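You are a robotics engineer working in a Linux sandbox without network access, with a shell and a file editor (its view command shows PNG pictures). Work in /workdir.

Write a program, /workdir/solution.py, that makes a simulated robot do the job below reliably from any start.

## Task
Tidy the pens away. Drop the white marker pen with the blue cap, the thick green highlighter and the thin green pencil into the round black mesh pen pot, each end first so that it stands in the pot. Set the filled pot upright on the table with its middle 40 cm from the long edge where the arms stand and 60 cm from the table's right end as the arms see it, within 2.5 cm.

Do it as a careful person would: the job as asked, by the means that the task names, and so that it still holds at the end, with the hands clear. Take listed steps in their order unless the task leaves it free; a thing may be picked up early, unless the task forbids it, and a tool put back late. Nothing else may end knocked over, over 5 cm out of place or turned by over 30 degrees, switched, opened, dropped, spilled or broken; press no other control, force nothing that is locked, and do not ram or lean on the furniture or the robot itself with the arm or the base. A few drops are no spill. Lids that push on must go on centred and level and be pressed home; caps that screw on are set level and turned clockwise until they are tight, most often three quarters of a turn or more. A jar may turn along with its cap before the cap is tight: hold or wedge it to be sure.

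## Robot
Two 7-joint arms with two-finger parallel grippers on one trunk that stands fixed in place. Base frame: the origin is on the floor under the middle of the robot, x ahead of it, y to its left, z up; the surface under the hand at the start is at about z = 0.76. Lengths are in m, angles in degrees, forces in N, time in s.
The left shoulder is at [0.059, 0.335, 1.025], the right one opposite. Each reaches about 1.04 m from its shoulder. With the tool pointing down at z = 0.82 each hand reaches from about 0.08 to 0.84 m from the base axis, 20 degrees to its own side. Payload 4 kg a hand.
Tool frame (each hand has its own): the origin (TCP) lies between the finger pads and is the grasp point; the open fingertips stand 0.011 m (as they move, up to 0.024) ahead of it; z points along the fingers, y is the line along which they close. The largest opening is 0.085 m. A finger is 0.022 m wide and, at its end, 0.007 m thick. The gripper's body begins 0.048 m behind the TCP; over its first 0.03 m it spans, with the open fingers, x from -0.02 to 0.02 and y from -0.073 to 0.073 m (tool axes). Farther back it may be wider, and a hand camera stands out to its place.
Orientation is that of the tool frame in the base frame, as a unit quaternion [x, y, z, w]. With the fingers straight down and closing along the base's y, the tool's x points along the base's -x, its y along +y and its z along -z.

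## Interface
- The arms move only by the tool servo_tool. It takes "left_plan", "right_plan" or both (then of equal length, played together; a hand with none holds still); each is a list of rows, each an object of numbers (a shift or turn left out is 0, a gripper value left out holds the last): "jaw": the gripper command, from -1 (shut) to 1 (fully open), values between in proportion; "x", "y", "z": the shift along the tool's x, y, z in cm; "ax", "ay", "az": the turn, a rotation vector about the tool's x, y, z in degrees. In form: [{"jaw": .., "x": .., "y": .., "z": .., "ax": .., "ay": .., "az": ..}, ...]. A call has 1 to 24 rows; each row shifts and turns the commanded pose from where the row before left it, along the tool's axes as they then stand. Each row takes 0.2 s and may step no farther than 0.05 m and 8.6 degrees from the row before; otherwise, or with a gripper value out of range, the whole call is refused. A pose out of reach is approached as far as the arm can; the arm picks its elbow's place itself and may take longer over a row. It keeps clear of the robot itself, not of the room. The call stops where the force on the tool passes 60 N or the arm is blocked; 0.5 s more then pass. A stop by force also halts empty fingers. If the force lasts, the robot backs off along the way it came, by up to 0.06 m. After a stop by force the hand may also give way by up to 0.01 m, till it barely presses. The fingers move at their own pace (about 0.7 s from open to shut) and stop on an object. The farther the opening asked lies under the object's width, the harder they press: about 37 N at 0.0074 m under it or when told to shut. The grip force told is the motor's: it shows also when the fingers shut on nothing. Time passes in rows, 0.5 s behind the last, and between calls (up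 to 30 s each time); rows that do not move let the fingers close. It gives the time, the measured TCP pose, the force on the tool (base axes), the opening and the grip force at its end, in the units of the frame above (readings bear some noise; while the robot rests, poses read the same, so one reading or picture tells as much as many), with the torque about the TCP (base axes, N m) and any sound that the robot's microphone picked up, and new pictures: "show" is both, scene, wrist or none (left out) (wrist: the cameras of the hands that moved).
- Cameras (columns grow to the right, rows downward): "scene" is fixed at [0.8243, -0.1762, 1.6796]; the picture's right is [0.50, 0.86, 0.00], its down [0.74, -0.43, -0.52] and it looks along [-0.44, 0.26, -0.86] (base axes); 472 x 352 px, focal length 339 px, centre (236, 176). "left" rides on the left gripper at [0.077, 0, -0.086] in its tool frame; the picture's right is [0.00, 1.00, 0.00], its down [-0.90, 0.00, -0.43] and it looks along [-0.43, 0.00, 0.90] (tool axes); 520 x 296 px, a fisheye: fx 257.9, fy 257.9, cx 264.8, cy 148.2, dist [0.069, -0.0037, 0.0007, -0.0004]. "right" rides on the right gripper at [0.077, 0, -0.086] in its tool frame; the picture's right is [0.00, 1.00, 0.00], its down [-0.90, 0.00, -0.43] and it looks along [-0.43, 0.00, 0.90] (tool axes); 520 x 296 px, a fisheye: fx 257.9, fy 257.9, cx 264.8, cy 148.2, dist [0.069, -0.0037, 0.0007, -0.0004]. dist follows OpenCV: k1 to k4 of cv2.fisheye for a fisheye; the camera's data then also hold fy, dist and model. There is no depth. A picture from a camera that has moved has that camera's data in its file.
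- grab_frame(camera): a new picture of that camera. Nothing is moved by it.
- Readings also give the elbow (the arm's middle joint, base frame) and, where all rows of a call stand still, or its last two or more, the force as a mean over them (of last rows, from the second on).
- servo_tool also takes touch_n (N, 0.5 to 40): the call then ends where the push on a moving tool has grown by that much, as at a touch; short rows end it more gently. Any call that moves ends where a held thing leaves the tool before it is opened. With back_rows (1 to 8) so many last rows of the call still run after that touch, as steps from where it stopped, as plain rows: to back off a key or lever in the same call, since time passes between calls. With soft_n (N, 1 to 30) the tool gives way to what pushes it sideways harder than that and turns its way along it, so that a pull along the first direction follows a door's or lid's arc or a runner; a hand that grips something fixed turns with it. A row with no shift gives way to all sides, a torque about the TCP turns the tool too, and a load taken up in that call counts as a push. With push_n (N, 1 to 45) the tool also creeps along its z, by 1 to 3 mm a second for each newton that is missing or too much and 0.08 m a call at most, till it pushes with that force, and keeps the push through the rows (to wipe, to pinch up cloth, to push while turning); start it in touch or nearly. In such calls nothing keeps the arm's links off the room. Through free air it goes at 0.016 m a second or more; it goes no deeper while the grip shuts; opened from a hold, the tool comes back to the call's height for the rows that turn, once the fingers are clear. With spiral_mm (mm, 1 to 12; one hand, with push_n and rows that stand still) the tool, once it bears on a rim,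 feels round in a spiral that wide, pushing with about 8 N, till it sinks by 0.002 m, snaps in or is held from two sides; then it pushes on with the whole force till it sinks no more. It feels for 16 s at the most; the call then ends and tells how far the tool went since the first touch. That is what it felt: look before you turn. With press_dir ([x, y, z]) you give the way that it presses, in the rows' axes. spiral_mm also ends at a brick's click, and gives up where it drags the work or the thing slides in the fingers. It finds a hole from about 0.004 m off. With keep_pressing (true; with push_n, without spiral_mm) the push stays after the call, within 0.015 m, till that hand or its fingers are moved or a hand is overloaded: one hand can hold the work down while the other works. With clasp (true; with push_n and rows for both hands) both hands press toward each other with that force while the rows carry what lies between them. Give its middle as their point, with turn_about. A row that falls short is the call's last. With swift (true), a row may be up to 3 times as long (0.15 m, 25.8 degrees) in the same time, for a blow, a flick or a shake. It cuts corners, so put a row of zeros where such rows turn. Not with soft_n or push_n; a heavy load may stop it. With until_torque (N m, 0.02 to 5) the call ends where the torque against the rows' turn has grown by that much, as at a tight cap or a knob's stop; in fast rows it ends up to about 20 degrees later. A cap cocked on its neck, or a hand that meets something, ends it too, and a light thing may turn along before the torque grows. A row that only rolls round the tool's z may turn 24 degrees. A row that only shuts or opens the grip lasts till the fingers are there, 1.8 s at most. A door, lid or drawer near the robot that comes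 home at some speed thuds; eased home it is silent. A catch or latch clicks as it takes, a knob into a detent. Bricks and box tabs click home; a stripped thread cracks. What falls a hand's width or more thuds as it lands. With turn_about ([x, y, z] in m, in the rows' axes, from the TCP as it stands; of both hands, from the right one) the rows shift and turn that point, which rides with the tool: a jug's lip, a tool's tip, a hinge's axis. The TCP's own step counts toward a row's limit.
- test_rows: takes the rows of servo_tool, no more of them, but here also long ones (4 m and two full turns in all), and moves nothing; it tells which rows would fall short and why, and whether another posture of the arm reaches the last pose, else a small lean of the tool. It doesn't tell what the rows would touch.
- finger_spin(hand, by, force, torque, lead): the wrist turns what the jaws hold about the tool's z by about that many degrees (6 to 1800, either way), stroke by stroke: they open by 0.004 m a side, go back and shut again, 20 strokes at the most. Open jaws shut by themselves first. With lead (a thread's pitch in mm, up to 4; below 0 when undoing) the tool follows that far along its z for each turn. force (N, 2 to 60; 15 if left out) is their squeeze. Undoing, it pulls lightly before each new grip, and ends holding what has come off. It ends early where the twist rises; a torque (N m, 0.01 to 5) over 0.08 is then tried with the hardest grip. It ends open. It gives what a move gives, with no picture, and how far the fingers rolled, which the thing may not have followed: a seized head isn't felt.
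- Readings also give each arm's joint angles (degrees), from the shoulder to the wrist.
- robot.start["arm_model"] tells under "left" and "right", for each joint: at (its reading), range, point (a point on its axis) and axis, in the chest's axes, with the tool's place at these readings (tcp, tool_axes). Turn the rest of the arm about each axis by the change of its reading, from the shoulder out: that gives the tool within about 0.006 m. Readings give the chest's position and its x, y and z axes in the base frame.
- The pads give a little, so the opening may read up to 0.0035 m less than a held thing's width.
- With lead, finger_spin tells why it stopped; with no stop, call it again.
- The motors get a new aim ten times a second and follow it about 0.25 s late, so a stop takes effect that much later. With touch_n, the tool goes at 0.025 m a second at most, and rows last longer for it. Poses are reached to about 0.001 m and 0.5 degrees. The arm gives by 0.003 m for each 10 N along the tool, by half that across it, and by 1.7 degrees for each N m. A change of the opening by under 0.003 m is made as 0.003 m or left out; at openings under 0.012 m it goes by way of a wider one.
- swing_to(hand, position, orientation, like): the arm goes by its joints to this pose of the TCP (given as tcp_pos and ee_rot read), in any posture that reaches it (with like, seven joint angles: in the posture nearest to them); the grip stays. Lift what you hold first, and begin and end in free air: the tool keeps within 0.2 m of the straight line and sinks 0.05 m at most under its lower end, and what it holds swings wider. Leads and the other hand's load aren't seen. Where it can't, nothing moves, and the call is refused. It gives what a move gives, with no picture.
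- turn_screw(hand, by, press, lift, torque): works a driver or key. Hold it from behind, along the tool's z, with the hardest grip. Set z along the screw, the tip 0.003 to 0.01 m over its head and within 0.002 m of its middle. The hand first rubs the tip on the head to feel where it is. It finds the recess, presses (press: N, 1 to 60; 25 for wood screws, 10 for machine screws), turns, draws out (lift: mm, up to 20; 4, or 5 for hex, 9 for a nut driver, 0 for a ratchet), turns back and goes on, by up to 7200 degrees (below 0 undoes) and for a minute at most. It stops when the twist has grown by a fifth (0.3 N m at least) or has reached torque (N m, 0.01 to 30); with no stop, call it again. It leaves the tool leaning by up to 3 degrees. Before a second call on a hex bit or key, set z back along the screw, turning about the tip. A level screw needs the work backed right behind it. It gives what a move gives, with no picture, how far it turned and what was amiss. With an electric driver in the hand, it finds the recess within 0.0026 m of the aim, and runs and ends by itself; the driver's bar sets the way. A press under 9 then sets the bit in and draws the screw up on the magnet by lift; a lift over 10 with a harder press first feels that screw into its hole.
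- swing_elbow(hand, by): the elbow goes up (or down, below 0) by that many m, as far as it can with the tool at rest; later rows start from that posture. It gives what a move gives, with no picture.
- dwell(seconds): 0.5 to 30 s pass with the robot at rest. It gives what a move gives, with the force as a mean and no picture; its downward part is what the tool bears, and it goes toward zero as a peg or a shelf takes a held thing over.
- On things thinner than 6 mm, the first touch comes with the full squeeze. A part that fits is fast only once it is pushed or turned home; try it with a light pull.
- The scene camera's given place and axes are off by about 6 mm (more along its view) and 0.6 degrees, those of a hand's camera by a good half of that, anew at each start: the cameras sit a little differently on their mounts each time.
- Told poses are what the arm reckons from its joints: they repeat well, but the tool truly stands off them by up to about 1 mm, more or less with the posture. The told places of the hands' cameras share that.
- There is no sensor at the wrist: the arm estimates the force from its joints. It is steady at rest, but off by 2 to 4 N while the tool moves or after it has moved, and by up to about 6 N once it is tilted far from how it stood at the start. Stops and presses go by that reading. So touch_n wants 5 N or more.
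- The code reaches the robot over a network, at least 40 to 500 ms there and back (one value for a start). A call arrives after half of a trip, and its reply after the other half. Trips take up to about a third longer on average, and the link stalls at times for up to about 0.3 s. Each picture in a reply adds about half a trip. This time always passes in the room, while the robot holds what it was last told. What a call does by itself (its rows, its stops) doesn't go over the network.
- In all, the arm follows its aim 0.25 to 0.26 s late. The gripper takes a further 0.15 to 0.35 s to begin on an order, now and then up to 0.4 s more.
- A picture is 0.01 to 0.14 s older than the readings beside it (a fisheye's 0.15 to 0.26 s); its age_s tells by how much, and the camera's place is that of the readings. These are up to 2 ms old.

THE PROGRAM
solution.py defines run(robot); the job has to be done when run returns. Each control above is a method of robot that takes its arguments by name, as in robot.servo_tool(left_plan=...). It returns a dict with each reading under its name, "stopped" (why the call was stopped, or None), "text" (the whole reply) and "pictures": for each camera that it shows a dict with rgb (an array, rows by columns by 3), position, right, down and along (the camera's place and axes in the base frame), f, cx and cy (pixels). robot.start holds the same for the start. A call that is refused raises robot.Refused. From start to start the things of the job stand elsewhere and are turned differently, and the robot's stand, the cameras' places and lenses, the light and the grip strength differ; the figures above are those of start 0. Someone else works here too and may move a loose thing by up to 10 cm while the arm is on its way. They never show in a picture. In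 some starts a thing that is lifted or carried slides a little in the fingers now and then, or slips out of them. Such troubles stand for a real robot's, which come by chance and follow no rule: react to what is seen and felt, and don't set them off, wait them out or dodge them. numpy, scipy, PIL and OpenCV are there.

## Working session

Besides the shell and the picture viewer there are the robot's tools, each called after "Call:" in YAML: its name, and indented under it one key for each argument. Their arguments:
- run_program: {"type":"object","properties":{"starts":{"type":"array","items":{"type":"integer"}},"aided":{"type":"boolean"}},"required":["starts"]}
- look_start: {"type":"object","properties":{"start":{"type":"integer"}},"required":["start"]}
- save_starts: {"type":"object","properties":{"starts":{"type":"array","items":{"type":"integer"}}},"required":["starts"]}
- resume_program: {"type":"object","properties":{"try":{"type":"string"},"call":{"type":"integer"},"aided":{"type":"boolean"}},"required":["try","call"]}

Start 0 reads:
t: 0.0
left_tcp_pos: [0.4766, 0.261, 1.0748]
left_ee_rot: [0.0, 1.0, 0.0, 0.0]
left_contact_force: [0.0, 0.0, 0.0]
left_ft_torque: [0.0, 0.0, 0.0]
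left_grip_width: 0.0853
left_grip_force: 0.1
left_joint angles: [-11.5, 17.7, -29.0, 82.3, 8.6, 82.1, 162.5]
left_elbow: [0.1811, 0.3609, 1.4269]
right_tcp_pos: [0.3617, -0.1039, 1.1756]
right_ee_rot: [0.0, 1.0, 0.0, -0.001]
right_contact_force: [0.0, 0.0, 0.0]
right_ft_torque: [0.0, 0.0, 0.0]
right_grip_width: 0.0853
right_grip_force: 0.0
right_joint angles: [31.7, 9.3, -6.2, 72.6, 1.0, 98.3, 142.3]
right_elbow: [0.1199, -0.2992, 1.4399]
chest position: [0.0, -0.0, 1.0249]
chest axes: [[1.0, -0.0002, 0.0], [0.0002, 1.0, 0.0], [0.0, 0.0, 1.0]]
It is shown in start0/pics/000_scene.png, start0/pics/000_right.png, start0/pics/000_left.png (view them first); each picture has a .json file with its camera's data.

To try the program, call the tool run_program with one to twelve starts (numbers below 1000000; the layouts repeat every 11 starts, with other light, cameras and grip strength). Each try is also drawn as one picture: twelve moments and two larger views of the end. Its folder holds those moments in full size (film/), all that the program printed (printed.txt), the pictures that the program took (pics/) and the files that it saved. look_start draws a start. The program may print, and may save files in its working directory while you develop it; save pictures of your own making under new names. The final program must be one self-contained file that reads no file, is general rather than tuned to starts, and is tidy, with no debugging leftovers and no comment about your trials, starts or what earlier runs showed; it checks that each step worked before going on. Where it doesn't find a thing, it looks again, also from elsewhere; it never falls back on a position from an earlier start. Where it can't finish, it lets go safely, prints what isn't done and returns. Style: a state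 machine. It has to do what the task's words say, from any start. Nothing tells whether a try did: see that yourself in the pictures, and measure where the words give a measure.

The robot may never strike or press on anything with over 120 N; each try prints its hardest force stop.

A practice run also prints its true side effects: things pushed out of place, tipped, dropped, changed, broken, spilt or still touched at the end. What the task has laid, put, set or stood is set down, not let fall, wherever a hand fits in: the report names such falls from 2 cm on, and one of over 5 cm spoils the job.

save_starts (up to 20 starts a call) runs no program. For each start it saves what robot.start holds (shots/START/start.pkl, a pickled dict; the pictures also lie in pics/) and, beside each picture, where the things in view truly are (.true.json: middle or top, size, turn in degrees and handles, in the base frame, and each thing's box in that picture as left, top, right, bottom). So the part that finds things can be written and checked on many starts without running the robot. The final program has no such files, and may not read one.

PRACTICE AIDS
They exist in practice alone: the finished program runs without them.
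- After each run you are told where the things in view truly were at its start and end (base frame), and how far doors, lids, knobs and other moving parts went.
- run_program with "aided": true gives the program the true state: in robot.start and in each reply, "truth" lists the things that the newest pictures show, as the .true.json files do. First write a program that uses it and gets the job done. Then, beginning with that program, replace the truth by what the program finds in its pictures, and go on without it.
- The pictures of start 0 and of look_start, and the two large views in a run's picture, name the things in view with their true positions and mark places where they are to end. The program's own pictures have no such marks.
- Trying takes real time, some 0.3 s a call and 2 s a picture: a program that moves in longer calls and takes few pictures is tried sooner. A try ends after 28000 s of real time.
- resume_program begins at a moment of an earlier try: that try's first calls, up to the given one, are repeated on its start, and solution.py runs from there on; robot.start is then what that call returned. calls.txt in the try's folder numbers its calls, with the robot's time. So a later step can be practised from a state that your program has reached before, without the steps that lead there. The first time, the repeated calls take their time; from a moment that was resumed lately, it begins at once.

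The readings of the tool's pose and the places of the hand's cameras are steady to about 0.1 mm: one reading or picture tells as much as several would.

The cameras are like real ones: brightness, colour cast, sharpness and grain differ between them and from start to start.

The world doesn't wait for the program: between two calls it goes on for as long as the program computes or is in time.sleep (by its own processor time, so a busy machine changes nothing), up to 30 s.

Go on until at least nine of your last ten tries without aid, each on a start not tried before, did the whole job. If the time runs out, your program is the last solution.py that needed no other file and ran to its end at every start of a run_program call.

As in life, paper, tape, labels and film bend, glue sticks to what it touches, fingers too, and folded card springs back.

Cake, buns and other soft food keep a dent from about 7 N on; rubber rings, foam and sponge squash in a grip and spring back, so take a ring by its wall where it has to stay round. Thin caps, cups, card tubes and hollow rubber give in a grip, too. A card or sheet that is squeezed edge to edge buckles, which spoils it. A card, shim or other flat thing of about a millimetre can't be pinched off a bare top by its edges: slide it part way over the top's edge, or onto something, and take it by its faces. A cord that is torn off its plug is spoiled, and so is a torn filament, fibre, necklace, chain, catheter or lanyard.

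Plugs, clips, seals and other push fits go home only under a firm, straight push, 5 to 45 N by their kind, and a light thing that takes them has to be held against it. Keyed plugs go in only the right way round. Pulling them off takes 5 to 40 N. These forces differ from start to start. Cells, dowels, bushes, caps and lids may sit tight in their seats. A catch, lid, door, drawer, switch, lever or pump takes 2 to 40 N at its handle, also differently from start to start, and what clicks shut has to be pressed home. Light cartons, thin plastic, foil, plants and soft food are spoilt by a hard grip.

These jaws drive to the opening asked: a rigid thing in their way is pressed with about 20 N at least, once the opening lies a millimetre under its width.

```bash
cd /workdir; ls -laR . | head -50; cat start0/pics/*.json; nproc; python3 -c "import cv2, scipy, numpy; print(cv2.__version__, scipy.__version__, numpy.__version__)"; pip list 2>/dev/null
```

```text
.:
total 16
drwxr-xr-x  4 agent agent 4096 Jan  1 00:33 .
drwxr-xr-x 22 root  root  4096 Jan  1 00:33 ..
drwxr-xr-x  2 agent agent 4096 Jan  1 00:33 pics
drwxr-xr-x  3 agent agent 4096 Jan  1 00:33 start0

./pics:
total 8
drwxr-xr-x 2 agent agent 4096 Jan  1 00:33 .
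drwxr-xr-x 4 agent agent 4096 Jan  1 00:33 ..

./start0:
total 12
drwxr-xr-x 3 agent agent 4096 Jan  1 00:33 .
drwxr-xr-x 4 agent agent 4096 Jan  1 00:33 ..
drwxr-xr-x 2 agent agent 4096 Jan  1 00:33 pics

./start0/pics:
total 724
drwxr-xr-x 2 agent agent   4096 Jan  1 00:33 .
drwxr-xr-x 3 agent agent   4096 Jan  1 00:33 ..
-rw-r--r-- 1 agent agent    273 Jan  1  1970 000_left.json
-rw-r--r-- 1 agent agent 235714 Jan  1  1970 000_left.png
-rw-r--r-- 1 agent agent    273 Jan  1  1970 000_right.json
-rw-r--r-- 1 agent agent 208471 Jan  1  1970 000_right.png
-rw-r--r-- 1 agent agent    198 Jan  1  1970 000_scene.json
-rw-r--r-- 1 agent agent 272320 Jan  1  1970 000_scene.png
{"position": [0.3999, 0.2607, 1.1608], "right": [0.0009, 1.0, -0.0005], "down": [0.9025, -0.0006, 0.4307], "along": [0.4307, -0.0009, -0.9025], "f": 257.9, "cx": 264.8, "cy": 148.2, "fy": 257.9, "dist": [0.069, -0.0037, 0.0007, -0.0004], "model": "fisheye", "age_s": 0.191}{"position": [0.2856, -0.1035, 1.2622], "right": [0.0005, 1.0, -0.0014], "down": [0.9037, 0.0001, 0.4283], "along": [0.4283, -0.0015, -0.9037], "f": 257.9, "cx": 264.8, "cy": 148.2, "fy": 257.9, "dist": [0.069, -0.0037, 0.0007, -0.0004], "model": "fisheye", "age_s": 0.167}{"position": [0.8243, -0.1762, 1.6796], "right": [0.5042, 0.8636, 0.0], "down": [0.7402, -0.4321, -0.5152], "along": [-0.4449, 0.2598, -0.8571], "f": 338.9, "cx": 236.0, "cy": 176.0, "age_s": 0.069}2
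4.12.0 1.16.1 2.3.5
```

View /workdir/start0/pics/000_scene.png

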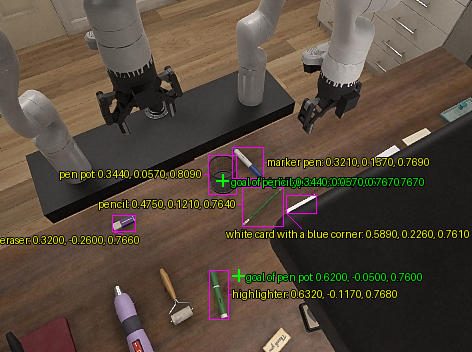

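View /workdir/start0/pics/000_right.png

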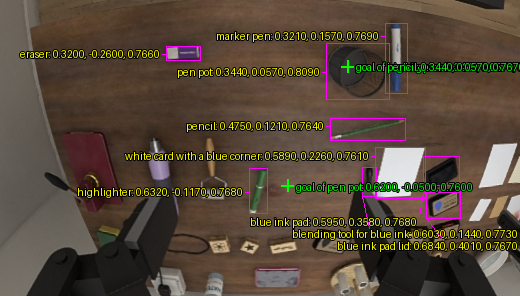

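View /workdir/start0/pics/000_left.png

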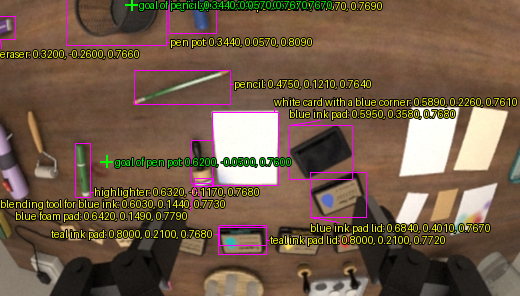

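Call:
save_starts:
  starts: [0,1,2,3,4,5,6,7,8,9,10,11,12,13,14,15,16,17,18,19]

```text
shots/0: start.pkl, pics/000_scene.true.json, pics/000_right.true.json, pics/000_left.true.json
shots/1: start.pkl, pics/000_scene.true.json, pics/000_right.true.json, pics/000_left.true.json
shots/2: start.pkl, pics/000_scene.true.json, pics/000_right.true.json, pics/000_left.true.json
shots/3: start.pkl, pics/000_scene.true.json, pics/000_right.true.json, pics/000_left.true.json
shots/4: start.pkl, pics/000_scene.true.json, pics/000_right.true.json, pics/000_left.true.json
shots/5: start.pkl, pics/000_scene.true.json, pics/000_right.true.json, pics/000_left.true.json
shots/6: start.pkl, pics/000_scene.true.json, pics/000_right.true.json, pics/000_left.true.json
shots/7: start.pkl, pics/000_scene.true.json, pics/000_right.true.json, pics/000_left.true.json
shots/8: start.pkl, pics/000_scene.true.json, pics/000_right.true.json, pics/000_left.true.json
shots/9: start.pkl, pics/000_scene.true.json, pics/000_right.true.json, pics/000_left.true.json
shots/10: start.pkl, pics/000_scene.true.json, pics/000_right.true.json, pics/000_left.true.json
shots/11: start.pkl, pics/000_scene.true.json, pics/000_right.true.json, pics/000_left.true.json
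shots/12: start.pkl, pics/000_scene.true.json, pics/000_right.true.json, pics/000_left.true.json
shots/13: start.pkl, pics/000_scene.true.json, pics/000_right.true.json, pics/000_left.true.json
shots/14: start.pkl, pics/000_scene.true.json, pics/000_right.true.json, pics/000_left.true.json
shots/15: start.pkl, pics/000_scene.true.json, pics/000_right.true.json, pics/000_left.true.json
shots/16: start.pkl, pics/000_scene.true.json, pics/000_right.true.json, pics/000_left.true.json
shots/17: start.pkl, pics/000_scene.true.json, pics/000_right.true.json, pics/000_left.true.json
shots/18: start.pkl, pics/000_scene.true.json, pics/000_right.true.json, pics/000_left.true.json
shots/19: start.pkl, pics/000_scene.true.json, pics/000_right.true.json, pics/000_left.true.json
```

```bash
cd /workdir; ls shots/0 shots/0/pics; cat shots/0/pics/000_right.true.json; echo; python3 -c "
import pickle
s=pickle.load(open('shots/0/start.pkl','rb'))
for k,v in s.items():
    if k=='pictures':
        for c,p in v.items(): print(c,{a:(b if a!='rgb' else b.shape) for a,b in p.items()})
    else: print(k,':',v)
"
```

```text
shots/0:
pics
start.pkl

shots/0/pics:
000_left.json
000_left.png
000_left.true.json
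000_right.json
000_right.png
000_right.true.json
000_scene.json
000_scene.png
000_scene.true.json
{"time_s": 0.0, "things": [{"name": "marker pen", "centre": [0.321, 0.157, 0.769], "size": [0.135, 0.02, 0.018], "yaw": 9.0, "tilt": 0, "foot_top_z": [0.76, 0.778], "box": [385, 23, 407, 93]}, {"name": "pen pot", "centre": [0.344, 0.057, 0.809], "size": [0.08, 0.08, 0.098], "yaw": 129.0, "tilt": 0, "foot_top_z": [0.76, 0.858], "box": [326, 43, 389, 99]}, {"name": "highlighter", "centre": [0.632, -0.117, 0.768], "size": [0.122, 0.017, 0.017], "yaw": 167.0, "tilt": 0, "foot_top_z": [0.76, 0.777], "box": [249, 168, 267, 213]}, {"name": "pencil", "centre": [0.475, 0.121, 0.764], "size": [0.172, 0.008, 0.008], "yaw": 105.0, "tilt": 0, "foot_top_z": [0.76, 0.768], "box": [330, 118, 405, 140]}, {"name": "craft table", "top": [0.645, 0.25, 0.76], "size": [1.76, 0.82], "yaw": -90.0}, {"name": "white card with a blue corner", "centre": [0.589, 0.226, 0.761], "corners": [[0.659, 0.172, 0.76], [0.659, 0.28, 0.76], [0.52, 0.281, 0.76], [0.519, 0.173, 0.76]], "top_z": 0.761, "own_corners": [[0.52, 0.281, 0.76], [0.519, 0.173, 0.76], [0.659, 0.172, 0.76], [0.659, 0.28, 0.76]], "lies_open": 1.0, "box": [375, 147, 425, 198]}, {"name": "blue ink pad", "centre": [0.595, 0.358, 0.768], "size": [0.096, 0.069, 0.016], "yaw": -59.0, "tilt": 0, "foot_top_z": [0.76, 0.775], "box": [423, 156, 459, 192]}, {"name": "blending tool for blue ink", "centre": [0.603, 0.144, 0.773], "size": [0.031, 0.031, 0.072], "yaw": -84.0, "tilt": 99, "foot_top_z": [0.75, 0.795], "box": [362, 167, 376, 196]}, {"name": "blue foam pad", "centre": [0.642, 0.149, 0.779], "size": [0.032, 0.032, 0.006], "yaw": -84.0, "tilt": 81, "foot_top_z": [0.76, 0.797]}, {"name": "blue ink pad lid", "centre": [0.684, 0.401, 0.767], "size":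 [0.096, 0.069, 0.014], "yaw": -64.0, "tilt": 0, "foot_top_z": [0.76, 0.774], "box": [426, 185, 460, 218]}, {"name": "eraser", "centre": [0.32, -0.26, 0.766], "size": [0.062, 0.022, 0.012], "yaw": -90.0, "tilt": 0, "foot_top_z": [0.76, 0.772], "box": [166, 46, 200, 60]}, {"name": "teal ink pad lid", "centre": [0.8, 0.21, 0.772], "size": [0.096, 0.069, 0.014], "yaw": -87.0, "tilt": 0, "foot_top_z": [0.765, 0.779]}, {"name": "teal ink pad", "centre": [0.8, 0.21, 0.768], "size": [0.096, 0.069, 0.016], "yaw": -87.0, "tilt": 0, "foot_top_z": [0.76, 0.775]}]}
stopped : None
text : t: 0.0
left_tcp_pos: [0.4766, 0.261, 1.0748]
left_ee_rot: [0.0, 1.0, 0.0, 0.0]
left_contact_force: [0.0, 0.0, 0.0]
left_ft_torque: [0.0, 0.0, 0.0]
left_grip_width: 0.0853
left_grip_force: 0.1
left_joint angles: [-11.5, 17.7, -29.0, 82.3, 8.6, 82.1, 162.5]
left_elbow: [0.1811, 0.3609, 1.4269]
right_tcp_pos: [0.3617, -0.1039, 1.1756]
right_ee_rot: [0.0, 1.0, 0.0, -0.001]
right_contact_force: [0.0, 0.0, 0.0]
right_ft_torque: [0.0, 0.0, 0.0]
right_grip_width: 0.0853
right_grip_force: 0.0
right_joint angles: [31.7, 9.3, -6.2, 72.6, 1.0, 98.3, 142.3]
right_elbow: [0.1199, -0.2992, 1.4399]
chest position: [0.0, -0.0, 1.0249]
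chest axes: [[1.0, -0.0002, 0.0], [0.0002, 1.0, 0.0], [0.0, 0.0, 1.0]]
t : 0.0
left_tcp_pos : [0.4766, 0.261, 1.0748]
left_ee_rot : [0.0, 1.0, 0.0, 0.0]
left_contact_force : [0.0, 0.0, 0.0]
left_ft_torque : [0.0, 0.0, 0.0]
left_grip_width : 0.0853
left_grip_force : 0.1
left_joint angles : [-11.5, 17.7, -29.0, 82.3, 8.6, 82.1, 162.5]
left_elbow : [0.1811, 0.3609, 1.4269]
right_tcp_pos : [0.3617, -0.1039, 1.1756]
right_ee_rot : [0.0, 1.0, 0.0, -0.001]
right_contact_force : [0.0, 0.0, 0.0]
right_ft_torque : [0.0, 0.0, 0.0]
right_grip_width : 0.0853
right_grip_force : 0.0
right_joint angles : [31.7, 9.3, -6.2, 72.6, 1.0, 98.3, 142.3]
right_elbow : [0.1199, -0.2992, 1.4399]
chest position : [0.0, -0.0, 1.0249]
chest axes : [[1.0, -0.0002, 0.0], [0.0002, 1.0, 0.0], [0.0, 0.0, 1.0]]
scene {'position': array([ 0.8243, -0.1762,  1.6796]), 'right': array([0.5042, 0.8636, 0.    ]), 'down': array([ 0.7402, -0.4321, -0.5152]), 'along': array([-0.4449,  0.2598, -0.8571]), 'f': 338.9, 'cx': 236.0, 'cy': 176.0, 'age_s': 0.069, 'rgb': (352, 472, 3)}
right {'position': array([ 0.2856, -0.1035,  1.2622]), 'right': array([ 5.0e-04,  1.0e+00, -1.4e-03]), 'down': array([9.037e-01, 1.000e-04, 4.283e-01]), 'along': array([ 0.4283, -0.0015, -0.9037]), 'f': 257.9, 'cx': 264.8, 'cy': 148.2, 'fy': 257.9, 'dist': array([ 0.069 , -0.0037,  0.0007, -0.0004]), 'model': 'fisheye', 'age_s': 0.167, 'rgb': (296, 520, 3)}
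left {'position': array([0.3999, 0.2607, 1.1608]), 'right': array([ 9.e-04,  1.e+00, -5.e-04]), 'down': array([ 9.025e-01, -6.000e-04,  4.307e-01]), 'along': array([ 4.307e-01, -9.000e-04, -9.025e-01]), 'f': 257.9, 'cx': 264.8, 'cy': 148.2, 'fy': 257.9, 'dist': array([ 0.069 , -0.0037,  0.0007, -0.0004]), 'model': 'fisheye', 'age_s': 0.191, 'rgb': (296, 520, 3)}
arm_model : {'left': {'at': [-11.52, 17.72, -28.98, 82.34, 8.58, 82.11, 162.54], 'range': [[-175.0, 175.0], [-126.0, 126.0], [-175.0, 175.0], [2.0, 145.0], [-175.0, 175.0], [-117.0, 117.0], [-175.0, 175.0]], 'point': [[0.06, 0.33, -0.1284], [0.0589, 0.3353, 0.0], [0.1204, 0.3543, 0.2004], [0.1814, 0.361, 0.4017], [0.3765, 0.293, 0.3742], [0.4766, 0.2613, 0.3597], [0.4766, 0.2612, 0.1922]], 'axis': [[0.0, 0.0, -1.0], [-0.1997, 0.9799, 0.0], [0.2982, 0.0608, 0.9526], [0.2775, 0.9493, -0.1474], [0.9449, -0.2975, -0.1369], [0.3004, 0.9538, 0.0004], [0.0004, 0.0003, -1.0]], 'slides': [False, False, False, False, False, False, False], 'tcp': [0.4766, 0.2612, 0.0502], 'tool_axes': [[-1.0, 0.0003, -0.0004], [0.0003, 1.0, 0.0003], [0.0004, 0.0003, -1.0]]}, 'right': {'at': [31.68, 9.32, -6.22, 72.56, 0.96, 98.29, 142.32], 'range': [[-175.0, 175.0], [-126.0, 126.0], [-175.0, 175.0], [2.0, 145.0], [-175.0, 175.0], [-117.0, 117.0], [-175.0, 175.0]], 'point': [[0.06, -0.33, -0.1284], [0.0628, -0.3346, 0.0], [0.0952, -0.3221, 0.2076], [0.1202, -0.2992, 0.4153], [0.2796, -0.1681, 0.4451], [0.3625, -0.1038, 0.4602], [0.362, -0.1038, 0.2927]], 'axis': [[0.0, 0.0, 1.0], [-0.5252, 0.851, 0.0], [-0.1378, -0.085, -0.9868], [-0.6131, 0.7898, 0.0175], [-0.7834, -0.605, -0.1423], [-0.6113, 0.7914, 0.0009], [0.0021, 0.0004, 1.0]], 'slides': [False, False, False, False, False, False, False], 'tcp': [0.3618, -0.1038, 0.1507], 'tool_axes': [[-1.0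, 0.0, 0.0021], [0.0, 1.0, -0.0004], [-0.0021, -0.0004, -1.0]]}}
```

```bash
cd /workdir; mkdir -p dev; cat > dev/mont.py <<'E'
import pickle,sys,numpy as np,cv2
def mont(starts,out,cams=('scene','right','left')):
    rows=[]
    for s in starts:
        st=pickle.load(open(f'/workdir/shots/{s}/start.pkl','rb'))
        r=[]
        for c in cams:
            im=np.array(st['pictures'][c]['rgb'])
            p=np.zeros((352,im.shape[1],3),np.uint8); h=min(352,im.shape[0]);p[:h]=im[:h]
            cv2.putText(p,str(s),(5,20),0,0.7,(255,255,0),2)
            r.append(p)
        rows.append(np.hstack(r))
    w=max(r.shape[1] for r in rows)
    rows=[np.pad(r,((0,0),(0,w-r.shape[1]),(0,0))) for r in rows]
    cv2.imwrite(out,np.vstack(rows)[...,::-1])
mont([0,1,2,3],'/workdir/dev/m0.png');mont([4,5,6,7],'/workdir/dev/m1.png');mont([8,9,10,11],'/workdir/dev/m2.png')
E
python3 dev/mont.py
```

```text
(no output)
```

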